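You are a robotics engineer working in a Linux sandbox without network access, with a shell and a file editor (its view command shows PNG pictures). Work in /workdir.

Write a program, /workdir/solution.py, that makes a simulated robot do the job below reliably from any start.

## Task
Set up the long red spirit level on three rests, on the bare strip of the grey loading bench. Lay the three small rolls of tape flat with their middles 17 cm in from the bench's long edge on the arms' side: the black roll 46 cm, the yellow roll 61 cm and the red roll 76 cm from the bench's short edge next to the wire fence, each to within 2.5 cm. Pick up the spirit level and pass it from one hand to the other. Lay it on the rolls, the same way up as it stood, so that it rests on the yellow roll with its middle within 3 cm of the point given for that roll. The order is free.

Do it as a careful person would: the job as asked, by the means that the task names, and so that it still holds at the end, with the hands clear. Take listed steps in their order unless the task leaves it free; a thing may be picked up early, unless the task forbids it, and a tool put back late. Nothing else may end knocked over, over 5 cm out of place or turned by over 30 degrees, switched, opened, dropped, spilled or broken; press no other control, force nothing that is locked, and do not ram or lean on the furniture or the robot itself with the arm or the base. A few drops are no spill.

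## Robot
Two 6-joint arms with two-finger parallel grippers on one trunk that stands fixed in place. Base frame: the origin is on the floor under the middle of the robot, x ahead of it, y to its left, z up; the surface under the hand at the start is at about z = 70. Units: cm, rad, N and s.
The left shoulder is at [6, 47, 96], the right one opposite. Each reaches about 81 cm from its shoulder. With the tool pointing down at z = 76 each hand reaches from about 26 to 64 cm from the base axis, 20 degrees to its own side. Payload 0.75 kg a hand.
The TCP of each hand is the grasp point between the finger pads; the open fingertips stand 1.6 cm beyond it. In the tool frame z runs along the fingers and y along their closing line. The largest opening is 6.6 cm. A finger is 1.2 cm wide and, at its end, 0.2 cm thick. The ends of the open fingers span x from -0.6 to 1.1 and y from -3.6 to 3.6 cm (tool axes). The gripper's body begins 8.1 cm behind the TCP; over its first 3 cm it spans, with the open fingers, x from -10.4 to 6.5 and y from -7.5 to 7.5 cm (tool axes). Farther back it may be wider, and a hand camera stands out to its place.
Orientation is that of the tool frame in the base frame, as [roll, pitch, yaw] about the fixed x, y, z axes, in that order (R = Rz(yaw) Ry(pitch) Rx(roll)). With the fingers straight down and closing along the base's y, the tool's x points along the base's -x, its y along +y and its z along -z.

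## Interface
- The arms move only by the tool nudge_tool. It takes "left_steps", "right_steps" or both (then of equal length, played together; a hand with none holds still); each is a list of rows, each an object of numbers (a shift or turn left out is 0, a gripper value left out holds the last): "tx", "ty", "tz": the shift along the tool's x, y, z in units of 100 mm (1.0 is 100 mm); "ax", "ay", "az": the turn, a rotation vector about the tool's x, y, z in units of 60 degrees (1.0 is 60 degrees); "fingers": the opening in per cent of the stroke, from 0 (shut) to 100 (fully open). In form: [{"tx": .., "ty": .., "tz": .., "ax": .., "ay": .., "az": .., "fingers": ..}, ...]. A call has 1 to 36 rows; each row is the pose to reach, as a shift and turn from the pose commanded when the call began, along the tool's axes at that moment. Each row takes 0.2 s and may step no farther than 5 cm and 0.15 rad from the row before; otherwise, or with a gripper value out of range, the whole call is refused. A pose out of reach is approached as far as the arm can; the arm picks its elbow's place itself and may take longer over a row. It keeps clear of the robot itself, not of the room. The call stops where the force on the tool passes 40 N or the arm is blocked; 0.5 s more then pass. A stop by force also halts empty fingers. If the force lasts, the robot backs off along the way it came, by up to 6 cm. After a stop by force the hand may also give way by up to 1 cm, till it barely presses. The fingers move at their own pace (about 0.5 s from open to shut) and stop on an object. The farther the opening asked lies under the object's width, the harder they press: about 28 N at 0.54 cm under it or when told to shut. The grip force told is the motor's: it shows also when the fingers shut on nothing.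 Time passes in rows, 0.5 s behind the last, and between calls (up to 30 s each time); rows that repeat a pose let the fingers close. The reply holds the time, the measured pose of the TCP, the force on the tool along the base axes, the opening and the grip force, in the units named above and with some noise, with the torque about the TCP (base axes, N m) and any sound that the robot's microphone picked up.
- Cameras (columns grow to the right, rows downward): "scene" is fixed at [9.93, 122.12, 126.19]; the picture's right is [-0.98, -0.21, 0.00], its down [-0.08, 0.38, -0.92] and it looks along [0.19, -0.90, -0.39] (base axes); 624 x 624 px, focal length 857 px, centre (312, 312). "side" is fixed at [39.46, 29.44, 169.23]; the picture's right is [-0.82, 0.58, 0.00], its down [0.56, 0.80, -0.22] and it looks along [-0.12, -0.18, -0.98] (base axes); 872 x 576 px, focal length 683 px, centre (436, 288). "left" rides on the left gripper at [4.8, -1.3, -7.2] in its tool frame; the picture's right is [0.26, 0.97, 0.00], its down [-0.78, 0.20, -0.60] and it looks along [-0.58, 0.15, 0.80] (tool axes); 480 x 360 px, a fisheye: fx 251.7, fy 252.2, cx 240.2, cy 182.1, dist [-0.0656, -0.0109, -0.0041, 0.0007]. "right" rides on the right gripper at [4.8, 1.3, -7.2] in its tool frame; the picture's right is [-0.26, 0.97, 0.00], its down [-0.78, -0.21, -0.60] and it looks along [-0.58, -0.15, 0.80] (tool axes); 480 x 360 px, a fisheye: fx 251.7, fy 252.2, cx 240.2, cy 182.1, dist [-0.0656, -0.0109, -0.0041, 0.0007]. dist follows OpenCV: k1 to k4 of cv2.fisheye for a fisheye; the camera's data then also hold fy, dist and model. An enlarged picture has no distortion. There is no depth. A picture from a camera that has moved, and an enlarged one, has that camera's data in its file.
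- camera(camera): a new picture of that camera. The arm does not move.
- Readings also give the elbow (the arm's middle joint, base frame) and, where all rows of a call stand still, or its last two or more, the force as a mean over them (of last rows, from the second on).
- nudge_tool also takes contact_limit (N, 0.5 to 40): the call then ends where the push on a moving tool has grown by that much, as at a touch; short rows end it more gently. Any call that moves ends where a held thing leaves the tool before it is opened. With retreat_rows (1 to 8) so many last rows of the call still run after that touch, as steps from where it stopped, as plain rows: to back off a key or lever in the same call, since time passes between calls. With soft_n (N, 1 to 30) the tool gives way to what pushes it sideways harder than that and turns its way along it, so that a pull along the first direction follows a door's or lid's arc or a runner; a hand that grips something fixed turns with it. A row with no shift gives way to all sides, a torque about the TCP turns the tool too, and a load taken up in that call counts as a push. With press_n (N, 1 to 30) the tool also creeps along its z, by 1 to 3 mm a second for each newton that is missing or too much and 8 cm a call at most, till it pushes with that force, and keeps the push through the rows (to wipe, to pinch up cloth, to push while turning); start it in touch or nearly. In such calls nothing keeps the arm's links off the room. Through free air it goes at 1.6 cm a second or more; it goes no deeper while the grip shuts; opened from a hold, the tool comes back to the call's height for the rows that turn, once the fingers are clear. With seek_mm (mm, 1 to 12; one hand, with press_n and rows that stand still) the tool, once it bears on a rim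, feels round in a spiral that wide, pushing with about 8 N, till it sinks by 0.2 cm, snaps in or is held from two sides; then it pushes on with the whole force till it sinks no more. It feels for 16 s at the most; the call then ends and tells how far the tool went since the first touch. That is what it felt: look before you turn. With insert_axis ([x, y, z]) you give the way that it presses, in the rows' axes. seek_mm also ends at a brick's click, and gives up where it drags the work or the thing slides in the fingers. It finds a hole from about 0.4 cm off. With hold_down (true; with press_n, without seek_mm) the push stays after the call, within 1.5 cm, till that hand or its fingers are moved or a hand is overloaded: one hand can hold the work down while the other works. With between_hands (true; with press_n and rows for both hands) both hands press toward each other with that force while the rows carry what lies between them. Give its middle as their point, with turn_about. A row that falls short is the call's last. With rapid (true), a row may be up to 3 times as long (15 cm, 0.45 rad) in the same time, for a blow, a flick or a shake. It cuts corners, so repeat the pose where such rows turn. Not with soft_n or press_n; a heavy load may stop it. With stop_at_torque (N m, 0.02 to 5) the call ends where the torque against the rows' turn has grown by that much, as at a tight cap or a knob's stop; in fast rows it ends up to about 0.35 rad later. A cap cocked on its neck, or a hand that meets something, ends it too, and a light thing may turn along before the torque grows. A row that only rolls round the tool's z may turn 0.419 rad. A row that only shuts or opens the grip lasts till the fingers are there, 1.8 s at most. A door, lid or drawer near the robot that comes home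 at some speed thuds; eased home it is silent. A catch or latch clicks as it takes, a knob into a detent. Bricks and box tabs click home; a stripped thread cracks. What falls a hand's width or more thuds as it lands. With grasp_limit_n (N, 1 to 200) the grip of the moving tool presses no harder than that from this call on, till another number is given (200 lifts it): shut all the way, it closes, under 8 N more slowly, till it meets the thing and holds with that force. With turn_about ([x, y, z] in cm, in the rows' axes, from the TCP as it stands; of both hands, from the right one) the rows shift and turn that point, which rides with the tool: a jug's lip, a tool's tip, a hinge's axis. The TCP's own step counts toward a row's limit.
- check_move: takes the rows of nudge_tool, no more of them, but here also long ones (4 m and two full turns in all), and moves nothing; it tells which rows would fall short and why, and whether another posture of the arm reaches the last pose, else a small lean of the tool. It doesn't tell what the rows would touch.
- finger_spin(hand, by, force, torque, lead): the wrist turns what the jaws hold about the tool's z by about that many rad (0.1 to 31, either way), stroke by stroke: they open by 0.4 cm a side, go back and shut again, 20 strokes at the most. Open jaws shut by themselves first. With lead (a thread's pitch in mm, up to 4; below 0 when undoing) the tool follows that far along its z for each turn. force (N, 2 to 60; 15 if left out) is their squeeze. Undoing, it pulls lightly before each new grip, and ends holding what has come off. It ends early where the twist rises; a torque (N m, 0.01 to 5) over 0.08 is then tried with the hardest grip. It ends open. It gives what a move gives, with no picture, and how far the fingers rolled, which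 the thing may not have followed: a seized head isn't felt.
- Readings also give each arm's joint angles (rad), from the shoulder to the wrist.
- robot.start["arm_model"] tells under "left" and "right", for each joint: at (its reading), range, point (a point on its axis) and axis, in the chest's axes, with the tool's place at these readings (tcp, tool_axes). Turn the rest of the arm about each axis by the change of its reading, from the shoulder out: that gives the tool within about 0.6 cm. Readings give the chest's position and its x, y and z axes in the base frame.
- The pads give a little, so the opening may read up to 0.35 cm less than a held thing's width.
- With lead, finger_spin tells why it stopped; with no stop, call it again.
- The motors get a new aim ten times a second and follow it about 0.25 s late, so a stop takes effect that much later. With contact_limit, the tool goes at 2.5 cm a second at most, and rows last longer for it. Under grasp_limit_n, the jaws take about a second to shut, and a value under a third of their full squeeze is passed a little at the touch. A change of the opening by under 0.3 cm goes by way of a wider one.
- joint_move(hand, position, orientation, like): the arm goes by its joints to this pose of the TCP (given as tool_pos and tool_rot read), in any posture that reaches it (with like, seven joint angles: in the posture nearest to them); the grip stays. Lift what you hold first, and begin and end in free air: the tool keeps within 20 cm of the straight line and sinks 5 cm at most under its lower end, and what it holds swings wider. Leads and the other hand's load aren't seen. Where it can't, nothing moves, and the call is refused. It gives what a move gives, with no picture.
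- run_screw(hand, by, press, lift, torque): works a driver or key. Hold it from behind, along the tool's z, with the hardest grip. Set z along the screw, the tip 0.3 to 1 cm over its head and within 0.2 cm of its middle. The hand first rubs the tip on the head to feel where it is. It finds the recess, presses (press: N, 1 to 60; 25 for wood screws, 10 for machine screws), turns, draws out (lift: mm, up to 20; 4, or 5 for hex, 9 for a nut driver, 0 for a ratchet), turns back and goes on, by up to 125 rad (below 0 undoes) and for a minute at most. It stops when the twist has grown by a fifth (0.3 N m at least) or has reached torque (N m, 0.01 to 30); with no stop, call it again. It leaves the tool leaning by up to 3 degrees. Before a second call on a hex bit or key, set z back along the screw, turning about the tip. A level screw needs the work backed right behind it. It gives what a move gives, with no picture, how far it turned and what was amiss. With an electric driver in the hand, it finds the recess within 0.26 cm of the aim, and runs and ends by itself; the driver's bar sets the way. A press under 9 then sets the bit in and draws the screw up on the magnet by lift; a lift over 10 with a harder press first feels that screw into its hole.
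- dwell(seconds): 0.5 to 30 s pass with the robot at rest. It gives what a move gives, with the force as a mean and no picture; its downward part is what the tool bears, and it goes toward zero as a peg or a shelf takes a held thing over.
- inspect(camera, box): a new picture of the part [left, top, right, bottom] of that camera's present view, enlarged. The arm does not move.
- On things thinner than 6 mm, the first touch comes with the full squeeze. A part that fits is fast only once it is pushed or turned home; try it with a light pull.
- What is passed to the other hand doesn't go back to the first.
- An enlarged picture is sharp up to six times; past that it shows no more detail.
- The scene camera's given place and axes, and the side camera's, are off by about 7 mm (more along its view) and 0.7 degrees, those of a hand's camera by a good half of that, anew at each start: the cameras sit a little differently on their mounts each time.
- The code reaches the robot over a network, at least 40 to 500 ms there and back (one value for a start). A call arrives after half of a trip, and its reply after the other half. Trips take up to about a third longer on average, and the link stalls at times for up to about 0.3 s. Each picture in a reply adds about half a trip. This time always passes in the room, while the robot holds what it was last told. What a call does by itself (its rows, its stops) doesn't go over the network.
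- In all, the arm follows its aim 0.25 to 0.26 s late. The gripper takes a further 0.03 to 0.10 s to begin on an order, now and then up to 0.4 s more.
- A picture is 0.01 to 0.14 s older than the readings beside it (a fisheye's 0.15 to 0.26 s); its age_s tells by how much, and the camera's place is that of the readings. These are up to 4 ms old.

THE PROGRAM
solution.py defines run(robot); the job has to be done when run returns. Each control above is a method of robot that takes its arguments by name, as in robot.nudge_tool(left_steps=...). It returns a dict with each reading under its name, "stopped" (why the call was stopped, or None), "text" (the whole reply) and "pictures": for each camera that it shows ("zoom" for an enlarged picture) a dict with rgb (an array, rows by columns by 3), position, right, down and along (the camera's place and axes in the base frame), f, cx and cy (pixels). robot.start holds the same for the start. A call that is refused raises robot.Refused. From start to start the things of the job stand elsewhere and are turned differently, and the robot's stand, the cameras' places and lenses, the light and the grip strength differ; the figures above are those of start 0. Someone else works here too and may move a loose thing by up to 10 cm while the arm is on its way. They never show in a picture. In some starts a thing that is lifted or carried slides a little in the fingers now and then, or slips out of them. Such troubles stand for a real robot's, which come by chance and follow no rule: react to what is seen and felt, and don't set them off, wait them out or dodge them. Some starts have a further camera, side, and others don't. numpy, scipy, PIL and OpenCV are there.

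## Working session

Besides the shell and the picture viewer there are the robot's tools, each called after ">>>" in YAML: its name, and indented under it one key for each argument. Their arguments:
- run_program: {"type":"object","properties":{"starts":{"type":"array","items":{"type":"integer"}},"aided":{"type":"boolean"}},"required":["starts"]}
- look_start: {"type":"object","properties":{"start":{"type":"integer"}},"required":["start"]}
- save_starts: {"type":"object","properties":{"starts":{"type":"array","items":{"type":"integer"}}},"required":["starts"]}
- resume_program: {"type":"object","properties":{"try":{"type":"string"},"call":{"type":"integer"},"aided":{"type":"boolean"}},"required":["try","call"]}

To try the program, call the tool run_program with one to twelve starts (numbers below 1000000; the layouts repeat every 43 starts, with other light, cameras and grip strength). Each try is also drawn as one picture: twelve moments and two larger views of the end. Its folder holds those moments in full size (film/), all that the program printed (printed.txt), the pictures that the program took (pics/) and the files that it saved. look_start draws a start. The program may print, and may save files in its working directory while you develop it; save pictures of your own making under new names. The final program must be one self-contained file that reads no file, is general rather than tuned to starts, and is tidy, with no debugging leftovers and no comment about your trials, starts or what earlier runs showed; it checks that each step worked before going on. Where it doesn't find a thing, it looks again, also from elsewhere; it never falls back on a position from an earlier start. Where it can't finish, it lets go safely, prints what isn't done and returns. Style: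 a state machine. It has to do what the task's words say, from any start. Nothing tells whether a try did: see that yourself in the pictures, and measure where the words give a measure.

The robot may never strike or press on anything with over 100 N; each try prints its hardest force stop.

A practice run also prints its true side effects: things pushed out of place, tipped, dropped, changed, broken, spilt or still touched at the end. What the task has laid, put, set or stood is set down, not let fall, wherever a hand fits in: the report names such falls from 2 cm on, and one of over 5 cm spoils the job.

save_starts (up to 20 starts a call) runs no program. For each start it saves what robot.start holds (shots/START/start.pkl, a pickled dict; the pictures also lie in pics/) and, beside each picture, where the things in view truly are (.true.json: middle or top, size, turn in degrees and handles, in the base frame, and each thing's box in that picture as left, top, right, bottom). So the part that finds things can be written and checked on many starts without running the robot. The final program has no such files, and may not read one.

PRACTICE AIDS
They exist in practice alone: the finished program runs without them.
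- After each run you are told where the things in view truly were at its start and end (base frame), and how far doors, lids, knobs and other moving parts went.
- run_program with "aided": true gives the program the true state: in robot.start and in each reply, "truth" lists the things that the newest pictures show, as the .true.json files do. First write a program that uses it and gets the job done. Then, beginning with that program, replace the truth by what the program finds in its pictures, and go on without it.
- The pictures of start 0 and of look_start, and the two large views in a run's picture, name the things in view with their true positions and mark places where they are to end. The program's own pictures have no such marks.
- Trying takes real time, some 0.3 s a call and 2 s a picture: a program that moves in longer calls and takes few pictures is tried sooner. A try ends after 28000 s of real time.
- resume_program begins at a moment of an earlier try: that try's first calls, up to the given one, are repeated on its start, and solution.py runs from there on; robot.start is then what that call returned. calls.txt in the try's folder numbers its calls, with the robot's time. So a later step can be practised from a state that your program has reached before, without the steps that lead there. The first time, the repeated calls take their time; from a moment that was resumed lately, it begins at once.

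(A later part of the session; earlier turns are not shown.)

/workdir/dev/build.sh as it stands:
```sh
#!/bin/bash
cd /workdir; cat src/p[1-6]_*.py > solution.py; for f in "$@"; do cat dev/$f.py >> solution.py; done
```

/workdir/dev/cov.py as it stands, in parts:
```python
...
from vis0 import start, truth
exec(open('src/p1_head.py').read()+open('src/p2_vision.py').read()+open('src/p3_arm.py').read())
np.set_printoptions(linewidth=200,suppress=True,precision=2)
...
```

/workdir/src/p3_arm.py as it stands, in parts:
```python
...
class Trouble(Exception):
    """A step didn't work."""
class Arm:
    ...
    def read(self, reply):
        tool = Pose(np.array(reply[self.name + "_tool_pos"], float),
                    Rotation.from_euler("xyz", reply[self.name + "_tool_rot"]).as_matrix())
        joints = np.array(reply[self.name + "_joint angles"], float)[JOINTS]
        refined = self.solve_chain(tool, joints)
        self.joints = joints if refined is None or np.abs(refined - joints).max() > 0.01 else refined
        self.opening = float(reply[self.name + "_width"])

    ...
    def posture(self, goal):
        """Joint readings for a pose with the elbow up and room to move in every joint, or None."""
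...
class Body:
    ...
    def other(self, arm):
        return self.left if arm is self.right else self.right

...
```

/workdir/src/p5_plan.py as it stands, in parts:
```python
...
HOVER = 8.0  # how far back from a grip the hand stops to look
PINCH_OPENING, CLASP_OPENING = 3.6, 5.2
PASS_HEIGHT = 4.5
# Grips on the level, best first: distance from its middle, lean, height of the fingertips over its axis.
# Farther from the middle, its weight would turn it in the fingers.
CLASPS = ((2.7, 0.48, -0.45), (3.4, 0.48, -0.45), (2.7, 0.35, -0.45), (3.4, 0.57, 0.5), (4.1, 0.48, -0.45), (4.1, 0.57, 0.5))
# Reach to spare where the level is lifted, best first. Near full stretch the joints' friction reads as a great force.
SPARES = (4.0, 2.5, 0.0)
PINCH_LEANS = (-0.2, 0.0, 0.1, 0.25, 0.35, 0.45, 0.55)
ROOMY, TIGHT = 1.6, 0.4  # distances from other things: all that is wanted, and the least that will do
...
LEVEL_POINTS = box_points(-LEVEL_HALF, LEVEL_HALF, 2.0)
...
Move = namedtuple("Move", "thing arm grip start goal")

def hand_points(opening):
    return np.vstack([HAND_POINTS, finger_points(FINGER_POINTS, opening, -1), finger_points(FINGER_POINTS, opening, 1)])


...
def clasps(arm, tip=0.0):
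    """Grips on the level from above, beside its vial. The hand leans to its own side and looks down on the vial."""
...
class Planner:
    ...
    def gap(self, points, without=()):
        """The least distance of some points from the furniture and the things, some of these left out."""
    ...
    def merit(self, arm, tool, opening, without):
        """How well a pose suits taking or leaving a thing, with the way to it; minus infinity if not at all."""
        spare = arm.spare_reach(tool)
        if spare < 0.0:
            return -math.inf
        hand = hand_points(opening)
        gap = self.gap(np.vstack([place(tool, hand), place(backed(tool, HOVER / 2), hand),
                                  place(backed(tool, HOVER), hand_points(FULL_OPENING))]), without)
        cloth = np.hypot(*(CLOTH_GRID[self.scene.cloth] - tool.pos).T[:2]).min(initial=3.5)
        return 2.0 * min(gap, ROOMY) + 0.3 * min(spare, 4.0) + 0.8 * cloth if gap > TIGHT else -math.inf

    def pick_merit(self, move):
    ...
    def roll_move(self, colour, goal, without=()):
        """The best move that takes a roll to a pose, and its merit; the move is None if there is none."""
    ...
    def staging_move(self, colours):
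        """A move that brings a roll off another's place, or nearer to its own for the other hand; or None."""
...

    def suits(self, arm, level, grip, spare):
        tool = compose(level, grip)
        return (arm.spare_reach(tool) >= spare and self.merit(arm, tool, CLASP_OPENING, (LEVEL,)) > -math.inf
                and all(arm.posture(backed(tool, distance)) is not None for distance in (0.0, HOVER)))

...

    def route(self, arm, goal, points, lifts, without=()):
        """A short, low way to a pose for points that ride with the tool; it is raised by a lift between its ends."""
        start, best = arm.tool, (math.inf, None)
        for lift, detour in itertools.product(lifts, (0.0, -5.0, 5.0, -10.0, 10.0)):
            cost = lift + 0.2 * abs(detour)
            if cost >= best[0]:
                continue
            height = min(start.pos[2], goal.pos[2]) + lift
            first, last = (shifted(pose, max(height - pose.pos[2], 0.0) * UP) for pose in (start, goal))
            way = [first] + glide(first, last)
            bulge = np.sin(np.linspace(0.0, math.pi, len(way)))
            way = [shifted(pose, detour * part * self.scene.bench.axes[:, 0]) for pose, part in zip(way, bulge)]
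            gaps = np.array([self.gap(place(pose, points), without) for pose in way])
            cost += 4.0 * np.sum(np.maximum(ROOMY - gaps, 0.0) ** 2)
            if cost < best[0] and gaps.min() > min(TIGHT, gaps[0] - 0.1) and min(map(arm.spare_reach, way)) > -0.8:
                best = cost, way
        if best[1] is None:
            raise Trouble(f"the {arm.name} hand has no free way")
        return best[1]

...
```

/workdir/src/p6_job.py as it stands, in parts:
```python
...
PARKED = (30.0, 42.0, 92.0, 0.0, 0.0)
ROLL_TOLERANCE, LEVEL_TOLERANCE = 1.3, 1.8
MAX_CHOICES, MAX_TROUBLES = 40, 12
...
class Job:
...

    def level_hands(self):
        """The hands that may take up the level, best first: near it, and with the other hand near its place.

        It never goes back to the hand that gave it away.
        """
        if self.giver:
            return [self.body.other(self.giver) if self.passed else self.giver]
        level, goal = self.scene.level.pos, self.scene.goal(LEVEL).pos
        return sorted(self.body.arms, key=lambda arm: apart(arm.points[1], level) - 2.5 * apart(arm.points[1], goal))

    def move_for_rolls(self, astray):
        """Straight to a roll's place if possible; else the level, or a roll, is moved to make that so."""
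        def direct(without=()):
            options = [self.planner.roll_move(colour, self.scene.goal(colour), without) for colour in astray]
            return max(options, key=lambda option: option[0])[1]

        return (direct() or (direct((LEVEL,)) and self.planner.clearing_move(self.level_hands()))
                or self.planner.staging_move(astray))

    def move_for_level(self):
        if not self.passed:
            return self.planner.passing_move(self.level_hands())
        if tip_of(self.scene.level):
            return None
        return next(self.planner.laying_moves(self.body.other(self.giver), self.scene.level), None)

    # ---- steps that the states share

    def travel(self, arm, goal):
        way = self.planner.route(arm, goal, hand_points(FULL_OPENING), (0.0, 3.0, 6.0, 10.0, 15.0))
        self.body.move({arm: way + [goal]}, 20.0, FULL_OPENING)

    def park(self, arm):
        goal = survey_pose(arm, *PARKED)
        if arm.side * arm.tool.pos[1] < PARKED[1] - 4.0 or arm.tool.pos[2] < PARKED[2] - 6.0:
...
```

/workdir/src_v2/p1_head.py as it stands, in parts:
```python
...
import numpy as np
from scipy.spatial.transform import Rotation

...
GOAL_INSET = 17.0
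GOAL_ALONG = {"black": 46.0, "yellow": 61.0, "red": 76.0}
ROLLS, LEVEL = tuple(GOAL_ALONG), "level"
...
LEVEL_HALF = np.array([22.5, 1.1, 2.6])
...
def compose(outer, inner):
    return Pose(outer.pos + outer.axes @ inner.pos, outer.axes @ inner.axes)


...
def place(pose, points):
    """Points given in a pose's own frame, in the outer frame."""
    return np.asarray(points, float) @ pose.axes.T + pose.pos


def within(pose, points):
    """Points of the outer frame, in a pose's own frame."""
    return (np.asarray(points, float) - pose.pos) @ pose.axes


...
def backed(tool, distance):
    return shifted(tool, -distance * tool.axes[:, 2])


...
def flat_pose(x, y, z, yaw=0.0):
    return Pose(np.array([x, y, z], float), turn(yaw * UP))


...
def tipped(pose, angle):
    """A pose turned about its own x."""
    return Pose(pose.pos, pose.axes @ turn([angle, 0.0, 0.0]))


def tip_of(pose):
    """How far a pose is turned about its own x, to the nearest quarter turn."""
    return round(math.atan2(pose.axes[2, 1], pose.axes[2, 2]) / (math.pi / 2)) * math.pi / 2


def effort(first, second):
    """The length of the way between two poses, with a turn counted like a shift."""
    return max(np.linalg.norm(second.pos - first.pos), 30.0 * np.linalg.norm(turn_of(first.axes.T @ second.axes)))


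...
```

```bash
cd /workdir && python3 - <<'EOF'
p='src/p5_plan.py'; s=open(p).read()
s=s.replace('''# Reach to spare where the level is lifted, best first. Near full stretch the joints' friction reads as a great force.
SPARES = (4.0, 2.5, 0.0)
''','''EASY_REACH = 5.0  # with less reach to spare, the joints' friction reads as a great force and may stop the arm
''')
s=s.replace('''        return 2.0 * min(gap, ROOMY) + 0.3 * min(spare, 4.0) + 0.8 * cloth if gap > TIGHT else -math.inf
''','''        stretch = max(EASY_REACH - spare, 0.0)
        return 2.0 * min(gap, ROOMY) + 0.8 * cloth - 0.1 * stretch ** 2 if gap > TIGHT else -math.inf
''')
s=s.replace('''def hand_points(opening):''','''def best_of(options):
    """The best of some pairs of a merit and a choice; its choice is None if none of them will do."""
    return max((option for option in options if option[0] > -math.inf), key=lambda option: option[0], default=(-math.inf, None))


def hand_points(opening):''')
a=s.index('    def suits(self'); b=s.index('    def route(self')
s=s[:a]+'''    def clasp_merit(self, arm, tool):
        merit = self.merit(arm, tool, CLASP_OPENING, (LEVEL,))
        feasible = merit > -math.inf and all(arm.posture(backed(tool, distance)) is not None for distance in (0.0, HOVER))
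        return merit if feasible else -math.inf

    def level_moves(self, arm, grips, start, goals):
        """A hand's moves of the level from a pose to any of some others, with their merits. Earlier ones count more."""
        for rank, grip in enumerate(grips):
            taking = self.clasp_merit(arm, compose(start, grip))
            for order, goal in enumerate(goals if taking > -math.inf else ()):
                merit = 3.0 * taking + self.clasp_merit(arm, compose(goal, grip)) - 0.2 * rank - 0.3 * order
                yield merit, Move(LEVEL, arm, grip, start, goal)

    def lifting_moves(self, arm, goals):
        return self.level_moves(arm, clasps(arm, tip_of(self.scene.level)), self.scene.level, goals)

    def laying_moves(self, arm, start):
        """A hand's moves of the level onto the rolls, a little to its own side if that spares its reach."""
        goals = [compose(self.scene.goal(LEVEL), flat_pose(arm.side * shift, 0.0, 0.0)) for shift in (0.0, 0.6, 1.2)]
        return self.level_moves(arm, clasps(arm), start, goals)

    def meeting(self, inset):
        """A pose of the level in the air before the robot's middle. One on its side is turned half upright,
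        so that the other hand can take it by its top."""
        middle = within(self.scene.bench, np.zeros(3))[1]
        return tipped(compose(self.scene.bench, flat_pose(inset, middle, PASS_HEIGHT + LEVEL_HALF[2], math.pi / 2)),
                      tip_of(self.scene.level) / 2)

    def passing_move(self, givers):
        """The best move that holds the level out for the other hand, if possible just over the rolls; or None."""
        options = []
        for giver, (rank, inset) in itertools.product(givers, enumerate(PASS_INSETS)):
            giving, move = best_of(self.lifting_moves(giver, [self.meeting(inset)]))
            if move:
                options.append((giving + best_of(self.laying_moves(self.body.other(giver), move.goal))[0] - rank, move))
        return best_of(options)[1]

    def taking_move(self, taker, level):
        """The move that takes the level from the other hand to the rolls, with room between the hands."""
        holding = KDTree(place(self.body.other(taker).tool, hand_points(CLASP_OPENING)))
        move = best_of((merit, move) for merit, move in self.laying_moves(taker, level)
                       if holding.query(place(compose(level, move.grip), hand_points(CLASP_OPENING)))[0].min() > ROOMY)[1]
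        if move is None:
            raise Trouble(f"the {taker.name} hand can't take the level where it is held out")
        return move

    def clearing_move(self, arms):
        """A move that puts the level out of the rolls' way at the front of the bench, or None."""
        tip = tip_of(self.scene.level)
        spots = [tipped(compose(self.scene.bench, flat_pose(inset, GOAL_ALONG["yellow"] + shift, LEVEL_HALF[1 if tip else 2],
                                                            math.pi / 2)), tip)
                 for inset in (6.0, 4.0) for shift in (0.0, -6.0, 6.0, -12.0, 12.0, -18.0, 18.0)]
        gaps = [min(self.gap(place(spot, LEVEL_POINTS), (LEVEL,)), 4.0) for spot in spots]
        spots = [spots[index] for index in np.argsort(np.negative(gaps), kind="stable")
                 if gaps[index] > ROOMY and effort(spots[index], self.scene.level) > 2.0]
        return best_of((merit + best_of(self.laying_moves(self.body.other(arm), self.meeting(PASS_INSETS[1])))[0], move)
                       for arm in arms for merit, move in [best_of(self.lifting_moves(arm, spots))])[1]

'''+s[b:]
s=s.replace("PASS_HEIGHT = 4.5\n","PASS_HEIGHT, PASS_INSETS = 4.5, (GOAL_INSET, 9.0, 6.0, 3.0)\n")
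open(p,'w').write(s)
p='src/p1_head.py'; s=open(p).read()
s=s.replace("from scipy.spatial.transform","from scipy.spatial import KDTree\nfrom scipy.spatial.transform")
open(p,'w').write(s)
p='src/p6_job.py'; s=open(p).read()
a=s.index('    def level_hands(self'); b=s.index('    # ---- steps that the states share')
s=s[:a]+'''    def level_hands(self):
        """The hands that may take up the level: it never goes back to the one that gave it away."""
        if self.giver is None:
            return self.body.arms
        return [self.body.other(self.giver) if self.passed else self.giver]

    def move_for_rolls(self, astray):
        """Straight to a roll's place if possible; else the level, or a roll, is moved to make that so."""
        def direct(without=()):
            return best_of(self.planner.roll_move(colour, self.scene.goal(colour), without) for colour in astray)[1]

        return (direct() or (direct((LEVEL,)) and self.planner.clearing_move(self.level_hands()))
                or self.planner.staging_move(astray))

    def move_for_level(self):
        if not self.passed:
            return self.planner.passing_move(self.level_hands())
        if tip_of(self.scene.level):
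            return None
        return best_of(self.planner.laying_moves(self.body.other(self.giver), self.scene.level))[1]

'''+s[b:]
s=s.replace("ROLL_TOLERANCE, LEVEL_TOLERANCE = 1.3, 1.8","ROLL_TOLERANCE, LEVEL_TOLERANCE = 1.3, 2.2")
open(p,'w').write(s)
EOF
(python3 dev/fake.py $(seq 0 21) > my/f1.txt 2>&1 & python3 dev/fake.py $(seq 22 42) > my/f2.txt 2>&1; wait); cat my/f1.txt my/f2.txt | sed 's/ m[0-9.]* / /g' | cut -c1-250
```

```text
0 bR l0.10 35>42 sp9/6 | rL l0.00 -10>-22 sp29/9 | yL l0.25 -23>-46 sp3/5 | lR l0.48 -90>-90 to[17.  56.   7.1] off-3.7 sp13/6 | lay l0.48 off3.7 shift0.0 sp6.1/9.1 | OK t182 c71 p22 cpu5.7 q5 0.37 dq 0.17 short 0
1 bR l0.00 47>42 sp12/11 | rL l0.00 -21>-42 sp25/11 | yR l0.25 55>53 sp7/5 | lL l0.48 90>90 off3.7 sp15/10 | lay l0.48 off-3.7 shift0.0 sp9.8/9.8 | OK t186 c72 p22 cpu6.5 q5 0.34 dq 0.19 short 0
2 bR l0.10 16>35 sp8/5 | rL l0.10 -32>-35 sp12/5 | yR l0.55 46>34 sp8/4 | lL l0.48 90>90 to[ 9.  61.   7.1] off3.7 sp11/8 | lay l0.48 off-4.4 shift0.0 sp8.8/2.5 | OK t186 c72 p22 cpu4.9 q5 0.31 dq 0.21 short 0
3 bR l0.10 29>42 sp22/6 | rL l0.10 -28>-33 sp19/12 | yL l0.25 -52>-46 sp7/5 | lL l0.48 90>90 to[17.  56.   7.1] off3.7 sp30/6 | lay l0.48 off-3.7 shift0.0 sp6.1/2.7 | OK t181 c70 p22 cpu5.7 q5 0.41 dq 0.22 short 0
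4 bR l0.10 39>42 sp7/6 | yL l0.25 -52>-46 sp5/5 | rL l0.10 -6>-33 sp15/12 | lR l0.48 -90>-90 to[17.  56.   7.1] off-3.7 sp18/6 | lay l0.48 off3.7 shift0.0 sp6.1/9.0 | OK t182 c71 p22 cpu5.3 q5 0.42 dq 0.18 short 0
5 rL l0.10 -23>-35 sp16/5 | bR l0.10 29>35 sp13/5 | yR l0.55 71>34 sp10/4 | lR l0.48 -90>-90 to[ 9.  61.   7.1] off-3.7 sp20/8 | lay l0.48 off4.4 shift0.0 sp8.8/2.5 | OK t180 c70 p22 cpu3.9 q5 0.41 dq 0.28 short 0
6 rL l0.10 -13>-30 sp15/8 | bR l0.25 35>39 sp13/5 | yL l0.35 -41>-31 sp6/4 | lR l0.48 -90>-90 to[ 9.  56.   7.1] off-3.7 sp19/8 | lay l0.48 off3.7 shift0.0 sp8.4/4.9 | OK t186 c72 p22 cpu3.7 q5 0.45 dq 0.17 short 0
7 rL l0.10 -20>-35 sp23/5 | yR l0.55 26>57 sp10/4 | bR l0.10 50>35 sp4/5 | lR l0.48 -90>-90 to[ 9.  61.   7.1] off-3.7 sp10/8 | lay l0.48 off4.4 shift0.0 sp8.8/2.5 | OK t180 c70 p22 cpu3.5 q5 0.31 dq 0.21 short 0
8 bR l0.25 32>42 sp13/16 | yR l0.25 48>53 sp7/5 | rL l0.35 -28>-30 sp16/17 | lL l0.48 90>90 off3.7 sp17/10 | lay l0.48 off-3.7 shift0.0 sp9.8/9.7 | OK t177 c70 p22 cpu5.1 q5 0.31 dq 0.17 short 0
9 rL l0.10 -37>-42 sp12/6 | yR l0.25 28>46 sp14/5 | bR l0.00 25>56 sp29/9 | lL l0.48 90>90 to[17.  66.   7.1] off3.7 sp13/6 | lay l0.48 off-3.7 shift0.0 sp6.1/9.0 | OK t184 c71 p22 cpu4.2 q5 0.39 dq 0.19 short 0
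10 rL l0.10 -35>-35 sp16/5 | yR l0.55 15>57 sp10/4 | bR l0.10 35>35 sp16/5 | lR l0.48 -90>-90 to[ 9.  61.   7.1] off-3.7 sp11/8 | lay l0.48 off4.4 shift0.0 sp8.8/2.5 | OK t181 c70 p22 cpu4.1 q5 0.39 dq 0.21 short 0
11 bR l0.10 27>38 sp13/9 | rL l0.10 -31>-38 sp25/9 | yL l0.35 -45>-37 sp5/4 | lL l0.48 90>90 off3.7 sp10/6 | lay l0.48 off-3.7 shift0.0 sp6.0/6.0 | OK t177 c70 p22 cpu3.6 q5 0.36 dq 0.17 short 0
12 rL l0.25 -26>-39 sp9/5 | yR l0.35 48>31 sp13/4 | bR l0.00 12>30 sp18/6 | lL l0.48 90>90 to[ 9.  66.   7.1] off3.7 sp6/8 | lay l0.48 off-3.7 shift0.0 sp8.3/4.9 | OK t183 c71 p22 cpu4.3 q5 0.42 dq 0.20 short 0
13 bR l0.10 23>42 sp12/6 | rL l0.10 -31>-33 sp18/12 | yL l0.55 -36>-57 sp3/10 | lR l0.48 -90>-90 to[17.  56.   7.1] off-3.7 sp9/6 | lay l0.48 off3.7 shift0.0 sp6.1/9.0 | OK t182 c71 p22 cpu5.5 q5 0.31 dq 0.19 short 0
14 rL l0.10 -47>-42 sp7/6 | bR l0.00 22>56 sp29/9 | yR l0.25 50>46 sp12/5 | lL l0.48 90>90 to[17.  66.   7.1] off3.7 sp10/6 | lay l0.48 off-3.7 shift0.0 sp6.1/9.0 | OK t183 c71 p22 cpu4.7 q5 0.37 dq 0.19 short 0
15 bR l0.00 41>38 sp20/7 | rL l0.10 -30>-38 sp16/9 | yR l0.35 61>37 sp11/4 | lL l0.48 90>90 off3.7 sp22/6 | lay l0.48 off-3.7 shift0.0 sp6.1/6.0 | OK t186 c72 p22 cpu3.9 q5 0.39 dq 0.17 short 0
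16 rL l0.10 -46>-42 sp15/13 | yR l0.25 43>53 sp14/5 | bR l0.00 20>42 sp25/11 | lL l0.48 90>90 off3.7 sp21/10 | lay l0.48 off-3.7 shift0.0 sp9.8/9.7 | OK t182 c71 p22 cpu3.3 q5 0.32 dq 0.17 short 0
17 bR l0.10 24>38 sp22/9 | rL l0.10 -31>-38 sp14/9 | yR l0.35 69>60 sp12/4 | lL l0.48 90>90 off3.7 sp8/6 | lay l0.48 off-3.7 shift0.0 sp6.1/6.0 | OK t186 c72 p22 cpu4.4 q5 0.44 dq 0.20 short 0
18 bR l0.00 36>38 sp10/7 | rL l0.10 -20>-38 sp22/9 | yL l0.35 -47>-37 sp8/4 | lL l0.48 90>90 off3.7 sp20/6 | lay l0.48 off-3.7 shift0.0 sp6.1/6.0 | OK t177 c70 p22 cpu3.7 q5 0.39 dq 0.17 short 0
19 rL l0.10 -31>-42 sp12/13 | bR l0.10 38>42 sp18/13 | yR l0.25 43>53 sp6/5 | lL l0.48 90>90 off3.7 sp17/10 | lay l0.48 off-3.7 shift0.0 sp9.8/9.7 | OK t181 c71 p22 cpu3.6 q5 0.35 dq 0.18 short 0
20 bR l0.10 27>38 sp11/9 | rL l0.25 -27>-38 sp9/12 | yR l0.35 64>37 sp7/4 | lL l0.48 90>90 off3.7 sp10/6 | lay l0.48 off-3.7 shift0.0 sp6.1/6.0 | OK t185 c72 p22 cpu4.6 q5 0.52 dq 0.19 short 0
21 rL l0.10 -11>-30 sp10/8 | yR l0.45 67>37 to[14. 58.  0.] sp11/3 | bR l0.25 32>39 sp13/5 | yL l0.35 -35>-31 sp4/4 | lR l0.48 -90>-90 to[ 9.  56.   7.1] off-3.7 sp11/8 | lay l0.48 off3.7 shift0.0 sp8.3/4.9 | OK t211 c84 p24 cpu7.3 q5 0.45 dq 0.17 sh
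22 bR l0.10 33>42 sp6/6 | rL l0.10 -32>-33 sp26/12 | yL l0.25 -52>-46 sp9/5 | lR l0.48 -90>-90 to[17.  56.   7.1] off-3.7 sp19/6 | lay l0.48 off3.7 shift0.0 sp6.1/9.0 | OK t182 c71 p22 cpu4.9 q5 0.34 dq 0.18 short 0
23 rL l0.10 -30>-33 sp8/12 | yR l0.55 66>40 sp16/3 | bR l0.10 30>42 sp18/6 | lR l0.48 -90>-90 to[17.  56.   7.1] off-3.7 sp8/6 | lay l0.48 off3.7 shift0.0 sp6.1/9.1 | OK t181 c70 p22 cpu3.6 q5 0.28 dq 0.27 short 0
24 bR l0.00 39>46 sp28/7 | rL l0.00 -18>-37 sp29/14 | yL l0.25 -31>-49 sp4/9 | lL l0.48 90>90 to[17.  56.   7.1] off3.7 sp28/10 | lay l0.48 off-3.7 shift0.0 sp9.8/6.2 | OK t183 c70 p22 cpu6.7 q5 0.32 dq 0.19 short 0
25 rL l0.25 -32>-30 sp7/11 | yR l0.45 29>37 to[14. 58.  0.] sp5/3 | bR l0.25 36>39 sp9/5 | yL l0.35 -35>-31 sp4/4 | lR l0.57 -90>-90 to[ 9.  56.   7.1] off-5.2 sp3/10 | lay l0.48 off3.7 shift0.0 sp8.4/4.9 | OK t211 c84 p24 cpu5.2 q5 0.54 dq 0.19 shor
26 rL l0.10 -40>-35 sp8/5 | bR l0.10 29>35 sp11/5 | yR l0.55 41>57 sp6/4 | lR l0.48 -90>-90 to[ 9.  61.   7.1] off-3.7 sp8/8 | lay l0.48 off4.4 shift0.0 sp8.8/2.5 | OK t178 c70 p22 cpu4.9 q5 0.36 dq 0.23 short 0
27 bR l0.00 48>46 sp16/7 | rL l0.10 -32>-37 sp27/16 | yL l0.10 -35>-49 sp5/6 | lL l0.48 90>90 to[17.  56.   7.1] off3.7 sp26/10 | lay l0.48 off-3.7 shift0.0 sp9.8/6.2 | OK t181 c70 p22 cpu4.6 q5 0.31 dq 0.19 short 0
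28 bR l0.00 14>30 sp19/6 | rL l0.25 -34>-39 sp10/5 | yR l0.35 74>54 sp20/4 | lift3.6 | lL l0.48 90>90 to[ 9.  66.   7.1] off3.7 sp11/8 | lay l0.48 off-3.7 shift0.0 sp8.3/4.9 | OK t189 c72 p22 cpu3.5 q5 0.43 dq 0.20 short 0
29 rL l0.10 -27>-37 sp15/16 | yR l0.35 44>67 sp13/3 | bR l0.25 21>46 sp18/12 | lL l0.48 90>90 to[17.  56.   7.1] off3.7 sp28/10 | lay l0.48 off-3.7 shift0.0 sp9.8/6.2 | OK t185 c71 p22 cpu4.0 q5 0.33 dq 0.19 short 0
30 bR l0.10 18>30 sp10/8 | rL l0.25 -18>-39 sp14/5 | yR l0.35 36>54 sp8/4 | lL l0.48 90>90 to[ 9.  66.   7.1] off3.7 sp13/8 | lay l0.48 off-3.7 shift0.0 sp8.4/4.9 | OK t187 c72 p22 cpu3.7 q5 0.50 dq 0.18 short 0
31 bR l0.10 15>30 sp20/8 | rL l0.25 -23>-39 sp9/5 | yR l0.35 37>54 sp8/4 | lL l0.48 90>90 to[ 9.  66.   7.1] off3.7 sp6/8 | lay l0.48 off-3.7 shift0.0 sp8.3/4.9 | OK t187 c72 p22 cpu3.8 q5 0.48 dq 0.19 short 0
32 bR l0.00 35>38 sp21/7 | rL l0.10 -28>-38 sp9/9 | yR l0.35 36>60 sp6/4 | lL l0.48 90>90 off3.7 sp22/6 | lay l0.48 off-3.7 shift0.0 sp6.1/6.0 | OK t187 c72 p22 cpu4.7 q5 0.39 dq 0.17 short 0
33 rL l0.00 -26>-53 sp27/10 | yR l0.25 48>53 sp15/5 | bR l0.00 26>42 sp24/11 | lR l0.48 -90>-90 off-3.7 sp13/10 | lay l0.48 off3.7 shift0.0 sp9.8/9.7 | OK t181 c70 p22 cpu4.7 q5 0.38 dq 0.17 short 0
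34 bR l0.10 33>42 sp22/13 | rL l0.10 -26>-42 sp24/13 | yR l0.25 53>53 sp17/5 | lL l0.48 90>90 off3.7 sp13/10 | lay l0.48 off-3.7 shift0.0 sp9.8/9.8 | OK t186 c72 p22 cpu5.8 q5 0.38 dq 0.20 short 0
35 bR l0.10 36>38 sp19/9 | rL l0.10 -34>-38 sp10/9 | yR l0.25 23>72 sp13/2 | lL l0.48 90>90 off3.7 sp10/6 | lay l0.48 off-3.7 shift0.0 sp6.1/6.0 | OK t188 c72 p22 cpu5.2 q5 0.48 dq 0.20 short 0
36 rL l0.10 -43>-38 sp18/9 | yR l0.35 42>60 sp10/4 | bR l0.00 33>38 sp13/7 | lL l0.48 90>90 off3.7 sp7/6 | lay l0.48 off-3.7 shift0.0 sp6.1/6.0 | OK t181 c71 p22 cpu3.4 q5 0.51 dq 0.21 short 0
37 rL l0.10 -25>-35 sp18/5 | yR l0.45 72>34 sp9/2 | bR l0.10 27>35 sp5/5 | lR l0.48 -90>-90 to[ 9.  61.   7.1] off-3.7 sp13/8 | lay l0.48 off4.4 shift0.0 sp8.8/2.5 | OK t181 c70 p22 cpu3.3 q5 0.54 dq 0.21 short 0
38 bR l0.10 36>42 sp14/13 | rL l0.10 -26>-42 sp19/13 | yL l0.25 -54>-53 sp14/5 | lL l0.48 90>90 off3.7 sp24/10 | lay l0.48 off-3.7 shift0.0 sp9.8/9.7 | OK t177 c70 p22 cpu5.4 q5 0.30 dq 0.17 short 0
39 yR l0.10 40>49 sp15/6 | bR l0.00 25>37 sp26/14 | rL l0.10 -31>-46 sp18/9 | lL l0.48 90>90 to[17.  66.   7.1] off3.7 sp16/10 | lay l0.48 off-3.7 shift0.0 sp9.8/13.0 | OK t180 c70 p22 cpu3.6 q5 0.39 dq 0.18 short 0
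40 yR l0.10 44>49 sp21/6 | rL l0.00 -35>-46 sp21/7 | bR l0.25 35>37 sp19/19 | lR l0.48 -90>-90 to[17.  66.   7.1] off-3.7 sp34/10 | lay l0.48 off3.7 shift0.0 sp9.8/6.2 | OK t187 c71 p22 cpu3.8 q5 0.35 dq 0.19 short 0
41 rL l0.10 -34>-42 sp14/6 | yR l0.25 34>46 sp13/5 | bR l0.10 7>33 sp25/12 | lR l0.57 -90>-90 to[17.  66.   7.1] off-4.5 sp21/8 | lay l0.48 off4.4 shift0.0 sp6.5/3.2 | OK t183 c70 p22 cpu2.9 q5 0.38 dq 0.22 short 0
42 bR l0.10 23>38 sp13/9 | rL l0.10 -26>-38 sp13/9 | yR l0.35 43>60 sp6/4 | lL l0.48 90>90 off3.7 sp18/6 | lay l0.48 off-3.7 shift0.0 sp6.1/6.0 | OK t186 c72 p22 cpu3.6 q5 0.39 dq 0.17 short 0
```

```bash
cd /workdir && python3 - <<'EOF'
p='src/p5_plan.py'; s=open(p).read()
s=s.replace('''EASY_REACH = 5.0  # with less reach to spare, the joints' friction reads as a great force and may stop the arm
''','')
s=s.replace('''        stretch = max(EASY_REACH - spare, 0.0)
        return 2.0 * min(gap, ROOMY) + 0.8 * cloth - 0.1 * stretch ** 2 if gap > TIGHT else -math.inf
''','''        return 2.0 * min(gap, ROOMY) + 0.8 * cloth - 3.0 / (0.6 + spare) if gap > TIGHT else -math.inf
''')
s=s.replace('''        """How well a pose suits taking or leaving a thing, with the way to it; minus infinity if not at all."""
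''','''        """How well a pose suits taking or leaving a thing, with the way to it; minus infinity if not at all.

        Near full stretch the joints' friction reads as a great force, which may stop the arm.
        """
''')
s=s.replace("merit = 3.0 * taking +","merit = 4.0 * taking +")
open(p,'w').write(s)
EOF
(python3 dev/fake.py $(seq 0 21) > my/f1.txt 2>&1 & python3 dev/fake.py $(seq 22 42) > my/f2.txt 2>&1; wait); cat my/f1.txt my/f2.txt | sed 's/ m[0-9.]* / /g; s/OK t.*/OK/' | cut -c1-250
```

```text
0 rL l0.00 -10>-22 sp29/9 | bR l0.10 23>31 sp9/6 | yL l0.35 -34>-57 sp5/7 | lR l0.48 -90>-90 to[ 9.  56.   7.1] off-3.7 sp13/12 | lay l0.48 off3.7 shift0.0 sp12.0/9.1 | OK
1 rL l0.10 -21>-42 sp27/13 | bR l0.10 47>42 sp14/13 | yR l0.25 67>64 sp7/5 | lL l0.48 90>90 off3.7 sp15/10 | lay l0.48 off-3.7 shift0.0 sp9.8/9.8 | OK
2 rL l0.10 -32>-23 sp12/5 | bR l0.25 16>46 sp11/8 | yR l0.45 58>57 sp7/2 | lR l0.48 -90>-90 to[ 9.  61.   7.1] off-3.7 sp16/8 | lay l0.48 off4.4 shift0.0 sp8.8/2.5 | OK
3 rL l0.10 -28>-33 sp19/12 | bR l0.10 29>54 sp22/6 | yL l0.25 -40>-34 sp8/6 | lL l0.48 90>90 to[ 9.  56.   7.1] off3.7 sp30/12 | lay l0.48 off-3.7 shift0.0 sp12.0/2.7 | OK
4 bR l0.25 39>54 sp10/9 | rL l0.10 -6>-33 sp15/12 | yL l0.25 -41>-34 sp5/6 | lR l0.48 -90>-90 to[ 9.  56.   7.1] off-3.7 sp18/12 | lay l0.48 off3.7 shift0.0 sp12.0/9.0 | OK
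5 rL l0.10 -23>-23 sp16/5 | bR l0.10 29>46 sp13/5 | yR l0.45 71>34 sp8/2 | lR l0.48 -90>-90 to[ 9.  61.   7.1] off-3.7 sp20/8 | lay l0.48 off4.4 shift0.0 sp8.8/2.5 | OK
6 rL l0.10 -13>-19 sp15/8 | bR l0.25 35>50 sp13/5 | yL l0.35 -29>-31 sp6/4 | lR l0.48 -90>-90 to[ 9.  56.   7.1] off-3.7 sp19/8 | lay l0.48 off3.7 shift0.0 sp8.4/4.9 | OK
7 rL l0.10 -20>-46 sp23/5 | yR l0.45 37>57 sp9/2 | bR l0.25 38>46 sp6/8 | lL l0.48 90>90 to[ 9.  61.   7.1] off3.7 sp14/8 | lay l0.48 off-4.4 shift0.0 sp8.8/2.5 | OK
8 bR l0.25 32>42 sp13/16 | rL l0.35 -28>-30 sp16/17 | yR l0.25 59>64 sp8/5 | lR l0.48 -90>-90 off-3.7 sp21/10 | lay l0.48 off3.7 shift0.0 sp9.8/9.7 | OK
9 rL l0.10 -37>-31 sp12/6 | yR l0.25 28>57 sp14/6 | bR l0.00 25>56 sp29/9 | lL l0.48 90>90 to[ 9.  66.   7.1] off3.7 sp13/12 | lay l0.48 off-3.7 shift0.0 sp12.0/9.0 | OK
10 rL l0.10 -35>-23 sp16/5 | yR l0.45 38>34 sp11/2 | bR l0.10 35>23 sp16/5 | lL l0.48 90>90 to[ 9.  61.   7.1] off3.7 sp16/8 | lay l0.48 off-4.4 shift0.0 sp8.8/2.5 | OK
11 rL l0.10 -31>-26 sp25/9 | bR l0.10 27>49 sp13/9 | yL l0.35 -34>-37 sp6/4 | lR l0.48 -90>-90 to[ 9.  61.   7.1] off-3.7 sp20/12 | lay l0.48 off3.7 shift0.0 sp12.0/6.0 | OK
12 rL l0.25 -14>-27 sp9/5 | yR l0.35 48>31 sp13/4 | bR l0.10 12>42 sp20/8 | lL l0.48 90>90 to[ 9.  66.   7.1] off3.7 sp6/8 | lay l0.48 off-3.7 shift0.0 sp8.3/4.9 | OK
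13 rL l0.10 -31>-33 sp18/12 | bR l0.10 23>54 sp12/6 | yL l0.55 -36>-57 sp3/10 | lL l0.48 90>90 to[ 9.  56.   7.1] off3.7 sp20/12 | lay l0.48 off-3.7 shift0.0 sp11.9/2.7 | OK
14 bR l0.00 22>56 sp29/9 | rL l0.25 -47>-31 sp10/9 | yR l0.25 50>34 sp12/6 | lL l0.48 90>90 to[ 9.  66.   7.1] off3.7 sp10/12 | lay l0.48 off-3.7 shift0.0 sp12.0/9.0 | OK
15 bR l0.10 41>49 sp22/9 | rL l0.10 -30>-27 sp16/9 | yR l0.35 61>37 sp11/4 | lL l0.48 90>90 to[ 9.  61.   7.1] off3.7 sp22/12 | lay l0.48 off-3.7 shift0.0 sp12.0/6.0 | OK
16 rL l0.10 -46>-42 sp15/13 | yR l0.25 43>64 sp14/5 | bR l0.10 20>42 sp27/13 | lL l0.48 90>90 off3.7 sp21/10 | lay l0.48 off-3.7 shift0.0 sp9.8/9.7 | OK
17 bR l0.10 24>27 sp22/9 | rL l0.10 -31>-27 sp14/9 | yR l0.35 69>60 sp12/4 | lR l0.48 -90>-90 to[ 9.  61.   7.1] off-3.7 sp22/12 | lay l0.48 off3.7 shift0.0 sp12.0/6.0 | OK
18 rL l0.10 -20>-27 sp22/9 | bR l0.10 36>49 sp12/9 | yL l0.35 -36>-37 sp8/4 | lL l0.48 90>90 to[ 9.  61.   7.1] off3.7 sp20/12 | lay l0.48 off-3.7 shift0.0 sp12.0/6.0 | OK
19 bR l0.10 38>42 sp18/13 | rL l0.10 -31>-42 sp12/13 | yR l0.25 55>64 sp6/5 | lR l0.48 -90>-90 off-3.7 sp19/10 | lay l0.48 off3.7 shift0.0 sp9.8/9.7 | OK
20 bR l0.10 27>49 sp11/9 | rL l0.25 -27>-38 sp9/12 | yR l0.35 64>37 sp7/4 | lR l0.48 -90>-90 to[ 9.  61.   7.1] off-3.7 sp19/12 | lay l0.48 off3.7 shift0.0 sp12.0/6.0 | OK
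21 rL l0.10 -11>-42 sp10/8 | yR l0.45 67>37 to[14. 58.  0.] sp11/3 | bR l0.25 32>50 sp13/5 | yL l0.35 -35>-31 sp4/4 | lR l0.48 -90>-90 to[ 9.  56.   7.1] off-3.7 sp11/8 | lay l0.48 off3.7 shift0.0 sp8.3/4.9 | OK
22 rL l0.10 -32>-33 sp26/12 | bR l0.25 45>54 sp10/9 | yL l0.25 -52>-34 sp9/6 | lR l0.48 -90>-90 to[ 9.  56.   7.1] off-3.7 sp19/12 | lay l0.48 off3.7 shift0.0 sp12.0/9.0 | OK
23 rL l0.10 -41>-33 sp9/12 | yR l0.55 66>40 sp16/3 | bR l0.10 30>54 sp18/6 | lL l0.48 90>90 to[ 9.  56.   7.1] off3.7 sp19/12 | lay l0.48 off-3.7 shift0.0 sp12.0/2.7 | OK
24 rL l0.00 -18>-37 sp29/14 | bR l0.00 39>57 sp28/8 | yL l0.25 -66>-61 sp3/9 | lL l0.48 90>90 to[17.  56.   7.1] off3.7 sp28/10 | lay l0.48 off-3.7 shift0.0 sp9.8/6.2 | OK
25 rL l0.25 -32>-30 sp7/11 | yR l0.45 29>37 to[14. 58.  0.] sp5/3 | bR l0.25 36>50 sp9/5 | yL l0.35 -35>-31 sp4/4 | lL l0.48 90>90 to[ 9.  56.   7.1] off3.7 sp21/8 | lay l0.57 off-5.2 shift-1.2 sp10.3/1.6 | OK
26 bR l0.10 29>46 sp11/5 | rL l0.25 -40>-23 sp11/8 | yR l0.45 52>57 sp5/2 | lL l0.48 90>90 to[ 9.  61.   7.1] off3.7 sp15/8 | lay l0.48 off-4.4 shift0.0 sp8.8/2.5 | OK
27 rL l0.10 -32>-37 sp27/16 | bR l0.10 48>34 sp18/10 | yL l0.25 -46>-38 sp7/9 | lL l0.48 90>90 to[17.  56.   7.1] off3.7 sp26/10 | lay l0.48 off-3.7 shift0.0 sp9.8/6.2 | OK
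28 bR l0.10 14>42 sp21/8 | rL l0.25 -34>-27 sp10/5 | yR l0.25 28>19 sp19/2 | lL l0.48 90>90 to[ 9.  66.   7.1] off3.7 sp11/8 | lay l0.48 off-3.7 shift0.0 sp8.3/4.9 | OK
29 rL l0.10 -27>-37 sp15/16 | yR l0.35 44>67 sp13/3 | bR l0.25 21>46 sp18/12 | lL l0.48 90>90 to[17.  56.   7.1] off3.7 sp28/10 | lay l0.48 off-3.7 shift0.0 sp9.8/6.2 | OK
30 bR l0.10 18>42 sp10/8 | rL l0.25 -18>-27 sp14/5 | yR l0.35 48>54 sp8/4 | lL l0.48 90>90 to[ 9.  66.   7.1] off3.7 sp13/8 | lay l0.48 off-3.7 shift0.0 sp8.4/4.9 | OK
31 bR l0.10 15>42 sp20/8 | rL l0.25 -12>-27 sp10/5 | yR l0.35 48>54 sp8/4 | lL l0.48 90>90 to[ 9.  66.   7.1] off3.7 sp6/8 | lay l0.48 off-3.7 shift0.0 sp8.3/4.9 | OK
32 bR l0.10 35>49 sp23/9 | rL l0.10 -39>-49 sp9/9 | yR l0.35 36>60 sp6/4 | lL l0.48 90>90 to[ 9.  61.   7.1] off3.7 sp22/12 | lay l0.48 off-3.7 shift0.0 sp12.0/6.0 | OK
33 rL l0.10 -3>-42 sp28/13 | yR l0.25 48>64 sp15/5 | bR l0.10 26>42 sp26/13 | lR l0.48 -90>-90 off-3.7 sp13/10 | lay l0.48 off3.7 shift0.0 sp9.8/9.7 | OK
34 rL l0.10 -26>-42 sp24/13 | bR l0.10 33>42 sp22/13 | yR l0.25 53>41 sp17/5 | lL l0.48 90>90 off3.7 sp13/10 | lay l0.48 off-3.7 shift0.0 sp9.8/9.8 | OK
35 bR l0.10 36>26 sp19/9 | rL l0.10 -34>-49 sp10/9 | yR l0.25 23>72 sp13/2 | lR l0.48 -90>-90 to[ 9.  61.   7.1] off-3.7 sp22/12 | lay l0.48 off3.7 shift0.0 sp11.9/6.0 | OK
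36 rL l0.10 -43>-27 sp18/9 | yR l0.35 42>60 sp10/4 | bR l0.10 33>49 sp15/9 | lR l0.48 -90>-90 to[ 9.  61.   7.1] off-3.7 sp24/12 | lay l0.48 off3.7 shift0.0 sp11.9/6.0 | OK
37 rL l0.10 -25>-23 sp18/5 | yR l0.45 72>34 sp9/2 | bR l0.25 39>46 sp8/8 | lR l0.48 -90>-90 to[ 9.  61.   7.1] off-3.7 sp13/8 | lay l0.48 off4.4 shift0.0 sp8.8/2.5 | OK
38 rL l0.10 -26>-42 sp19/13 | bR l0.10 36>42 sp14/13 | yL l0.25 -54>-41 sp14/5 | lL l0.48 90>90 off3.7 sp24/10 | lay l0.48 off-3.7 shift0.0 sp9.8/9.7 | OK
39 rL l0.10 -31>-34 sp18/10 | yR l0.10 40>61 sp15/6 | bR l0.10 25>37 sp28/16 | lL l0.48 90>90 to[17.  66.   7.1] off3.7 sp16/10 | lay l0.48 off-3.7 shift0.0 sp9.8/13.0 | OK
40 rL l0.10 -35>-34 sp23/10 | yR l0.10 44>38 sp21/6 | bR l0.25 35>37 sp19/19 | lR l0.48 -90>-90 to[17.  66.   7.1] off-3.7 sp34/10 | lay l0.48 off3.7 shift0.0 sp9.8/6.2 | OK
41 rL l0.10 -34>-31 sp14/6 | yR l0.25 34>46 sp13/5 | bR l0.10 7>33 sp25/12 | lR l0.57 -90>-90 to[17.  66.   7.1] off-4.5 sp21/8 | lay l0.48 off4.4 shift0.0 sp6.5/3.2 | OK
42 bR l0.10 23>49 sp13/9 | rL l0.10 -26>-49 sp13/9 | yR l0.35 55>60 sp6/4 | lL l0.48 90>90 to[ 9.  61.   7.1] off3.7 sp18/12 | lay l0.48 off-3.7 shift0.0 sp12.0/6.0 | OK
```

```bash
cd /workdir && sed -i 's|0.8 \* cloth - 3.0 / (0.6 + spare) if|0.8 * cloth - 2.3 * math.exp(-spare / 2.0) if|' src/p5_plan.py && (python3 dev/fake.py $(seq 0 21) > my/f1.txt 2>&1 & python3 dev/fake.py $(seq 22 42) > my/f2.txt 2>&1; wait); cat my/f1.txt my/f2.txt | sed 's/ m[0-9.]* / /g; s/OK t.*/OK/; s/ -*[0-9]*>-*[0-9]* / /g' | cut -c1-250; dev/build.sh rec trace; cp solution.py dev/sol_010.py
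```

```text
0 rL l0.00 sp29/9 | bR l0.10 sp9/6 | yL l0.35 sp5/7 | lR l0.48 to[17.  56.   7.1] off-3.7 sp13/6 | lay l0.48 off3.7 shift0.0 sp6.1/9.1 | OK
1 rL l0.10 sp27/13 | bR l0.10 sp14/13 | yR l0.25 sp7/5 | lL l0.48 off3.7 sp15/10 | lay l0.48 off-3.7 shift0.0 sp9.8/9.8 | OK
2 rL l0.10 sp12/5 | bR l0.10 sp8/5 | yR l0.45 sp7/2 | lR l0.48 to[ 9.  61.   7.1] off-3.7 sp16/8 | lay l0.48 off3.7 shift0.0 sp8.3/2.1 | OK
3 rL l0.10 sp19/12 | bR l0.10 sp22/6 | yL l0.25 sp7/6 | lL l0.48 to[17.  56.   7.1] off3.7 sp30/6 | lay l0.48 off-4.4 shift0.0 sp6.5/3.2 | OK
4 bR l0.10 sp7/6 | yL l0.25 sp5/6 | rL l0.10 sp15/12 | lR l0.48 to[17.  56.   7.1] off-3.7 sp18/6 | lay l0.48 off3.7 shift0.0 sp6.1/9.0 | OK
5 rL l0.10 sp16/5 | bR l0.10 sp13/5 | yR l0.45 sp8/2 | lR l0.48 to[ 9.  61.   7.1] off-3.7 sp20/8 | lay l0.48 off3.7 shift0.0 sp8.4/2.1 | OK
6 rL l0.10 sp15/8 | bR l0.25 sp13/5 | yL l0.35 sp6/4 | lR l0.48 to[ 9.  56.   7.1] off-3.7 sp19/8 | lay l0.48 off3.7 shift0.0 sp8.4/4.9 | OK
7 rL l0.10 sp23/5 | yR l0.45 sp9/2 | bR l0.25 sp6/8 | lL l0.48 to[ 9.  61.   7.1] off3.7 sp14/8 | lay l0.48 off-3.7 shift0.0 sp8.3/2.1 | OK
8 bR l0.25 sp13/16 | yR l0.25 sp7/5 | rL l0.35 sp16/17 | lR l0.48 off-3.7 sp21/10 | lay l0.48 off3.7 shift0.0 sp9.8/9.7 | OK
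9 rL l0.10 sp12/6 | yR l0.25 sp14/6 | bR l0.00 sp29/9 | lL l0.48 to[17.  66.   7.1] off3.7 sp13/6 | lay l0.48 off-3.7 shift0.0 sp6.1/9.0 | OK
10 rL l0.10 sp16/5 | yR l0.45 sp11/2 | bR l0.10 sp16/5 | lL l0.48 to[ 9.  61.   7.1] off3.7 sp16/8 | lay l0.48 off-3.7 shift0.0 sp8.3/2.1 | OK
11 rL l0.10 sp25/9 | bR l0.10 sp13/9 | yL l0.35 sp6/4 | lR l0.48 off-3.7 sp20/6 | lay l0.48 off3.7 shift0.0 sp6.1/6.0 | OK
12 rL l0.25 sp9/5 | yR l0.35 sp13/4 | bR l0.10 sp20/8 | lL l0.48 to[ 9.  66.   7.1] off3.7 sp6/8 | lay l0.48 off-3.7 shift0.0 sp8.3/4.9 | OK
13 rL l0.10 sp18/12 | bR l0.10 sp12/6 | yL l0.55 sp3/10 | lR l0.48 to[17.  56.   7.1] off-3.7 sp9/6 | lay l0.48 off3.7 shift0.0 sp6.1/9.0 | OK
14 bR l0.00 sp29/9 | rL l0.10 sp7/6 | yR l0.25 sp12/6 | lL l0.48 to[17.  66.   7.1] off3.7 sp10/6 | lay l0.48 off-3.7 shift0.0 sp6.1/9.0 | OK
15 bR l0.10 sp22/9 | rL l0.10 sp16/9 | yR l0.35 sp11/4 | lL l0.48 off3.7 sp22/6 | lay l0.48 off-3.7 shift0.0 sp6.1/6.0 | OK
16 rL l0.10 sp15/13 | yR l0.25 sp14/5 | bR l0.10 sp27/13 | lL l0.48 off3.7 sp21/10 | lay l0.48 off-3.7 shift0.0 sp9.8/9.7 | OK
17 bR l0.10 sp22/9 | rL l0.10 sp14/9 | yR l0.35 sp12/4 | lR l0.48 off-3.7 sp22/6 | lay l0.48 off3.7 shift0.0 sp6.1/6.0 | OK
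18 rL l0.10 sp22/9 | bR l0.10 sp12/9 | yL l0.35 sp8/4 | lL l0.48 off3.7 sp20/6 | lay l0.48 off-3.7 shift0.0 sp6.1/6.0 | OK
19 rL l0.10 sp12/13 | bR l0.10 sp18/13 | yR l0.25 sp6/5 | lR l0.48 off-3.7 sp19/10 | lay l0.48 off3.7 shift0.0 sp9.8/9.7 | OK
20 bR l0.10 sp11/9 | rL l0.25 sp9/12 | yR l0.35 sp7/4 | lR l0.48 off-3.7 sp19/6 | lay l0.48 off3.7 shift0.0 sp6.1/6.0 | OK
21 rL l0.10 sp10/8 | yR l0.45 to[14. 58.  0.] sp11/3 | bR l0.25 sp13/5 | yL l0.35 sp4/4 | lR l0.48 to[ 9.  56.   7.1] off-3.7 sp11/8 | lay l0.48 off3.7 shift0.0 sp8.3/4.9 | OK
22 rL l0.10 sp26/12 | bR l0.10 sp7/6 | yL l0.25 sp9/6 | lR l0.48 to[17.  56.   7.1] off-3.7 sp19/6 | lay l0.48 off3.7 shift0.0 sp6.1/9.0 | OK
23 rL l0.10 sp8/12 | yR l0.55 sp16/3 | bR l0.10 sp18/6 | lR l0.48 to[17.  56.   7.1] off-3.7 sp8/6 | lay l0.48 off3.7 shift0.0 sp6.1/9.1 | OK
24 rL l0.00 sp29/14 | bR l0.00 sp28/8 | yL l0.25 sp3/9 | lL l0.48 to[17.  56.   7.1] off3.7 sp28/10 | lay l0.48 off-3.7 shift0.0 sp9.8/6.2 | OK
25 rL l0.25 sp7/11 | yR l0.45 to[14. 58.  0.] sp5/3 | bR l0.25 sp9/5 | yL l0.35 sp4/4 | lL l0.48 to[ 9.  56.   7.1] off3.7 sp21/8 | lay l0.57 off-5.2 shift-1.2 sp10.3/1.6 | OK
26 bR l0.10 sp11/5 | rL l0.10 sp8/5 | yR l0.45 sp5/2 | lL l0.48 to[ 9.  61.   7.1] off3.7 sp15/8 | lay l0.48 off-3.7 shift0.0 sp8.4/2.1 | OK
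27 rL l0.10 sp27/16 | bR l0.10 sp18/9 | yL l0.25 sp7/9 | lR l0.48 to[17.  56.   7.1] off-3.7 sp11/10 | lay l0.48 off3.7 shift0.0 sp9.8/13.0 | OK
28 bR l0.10 sp21/8 | rL l0.25 sp10/5 | yR l0.25 sp19/2 | lL l0.48 to[ 9.  66.   7.1] off3.7 sp11/8 | lay l0.48 off-3.7 shift0.0 sp8.3/4.9 | OK
29 rL l0.10 sp15/16 | yR l0.35 sp13/3 | bR l0.25 sp18/12 | lL l0.48 to[17.  56.   7.1] off3.7 sp28/10 | lay l0.48 off-3.7 shift0.0 sp9.8/6.2 | OK
30 bR l0.10 sp10/8 | rL l0.25 sp14/5 | yR l0.35 sp8/4 | lL l0.48 to[ 9.  66.   7.1] off3.7 sp13/8 | lay l0.48 off-3.7 shift0.0 sp8.4/4.9 | OK
31 bR l0.10 sp20/8 | rL l0.25 sp9/5 | yR l0.35 sp8/4 | lL l0.48 to[ 9.  66.   7.1] off3.7 sp6/8 | lay l0.48 off-3.7 shift0.0 sp8.3/4.9 | OK
32 bR l0.10 sp23/9 | rL l0.10 sp9/9 | yR l0.35 sp6/4 | lL l0.48 off3.7 sp22/6 | lay l0.48 off-3.7 shift0.0 sp6.1/6.0 | OK
33 rL l0.00 sp27/11 | yR l0.25 sp15/5 | bR l0.10 sp26/13 | lR l0.48 off-3.7 sp13/10 | lay l0.48 off3.7 shift0.0 sp9.8/9.7 | OK
34 rL l0.10 sp24/13 | bR l0.10 sp22/13 | yR l0.25 sp17/5 | lL l0.48 off3.7 sp13/10 | lay l0.48 off-3.7 shift0.0 sp9.8/9.8 | OK
35 bR l0.10 sp19/9 | rL l0.10 sp10/9 | yR l0.25 sp13/2 | lR l0.48 off-3.7 sp22/6 | lay l0.48 off3.7 shift0.0 sp6.1/6.0 | OK
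36 rL l0.10 sp18/9 | yR l0.35 sp10/4 | bR l0.10 sp15/9 | lR l0.48 off-3.7 sp24/6 | lay l0.48 off3.7 shift0.0 sp6.1/6.0 | OK
37 rL l0.10 sp18/5 | yR l0.45 sp9/2 | bR l0.25 sp8/8 | lR l0.48 to[ 9.  61.   7.1] off-3.7 sp13/8 | lay l0.48 off3.7 shift0.0 sp8.4/2.1 | OK
38 rL l0.10 sp19/13 | bR l0.10 sp14/13 | yL l0.25 sp14/5 | lL l0.48 off3.7 sp24/10 | lay l0.48 off-3.7 shift0.0 sp9.8/9.7 | OK
39 rL l0.10 sp18/9 | yR l0.10 sp15/6 | bR l0.10 sp28/16 | lL l0.48 to[17.  66.   7.1] off3.7 sp16/10 | lay l0.48 off-3.7 shift0.0 sp9.8/13.0 | OK
40 rL l0.10 sp23/9 | yR l0.10 sp21/6 | bR l0.25 sp19/19 | lR l0.48 to[17.  66.   7.1] off-3.7 sp34/10 | lay l0.48 off3.7 shift0.0 sp9.8/6.2 | OK
41 rL l0.10 sp14/6 | yR l0.25 sp13/5 | bR l0.10 sp25/12 | lR l0.57 to[17.  66.   7.1] off-4.5 sp21/8 | lay l0.48 off4.4 shift0.0 sp6.5/3.2 | OK
42 bR l0.10 sp13/9 | rL l0.10 sp13/9 | yR l0.35 sp6/4 | lL l0.48 off3.7 sp18/6 | lay l0.48 off-3.7 shift0.0 sp6.1/6.0 | OK
```

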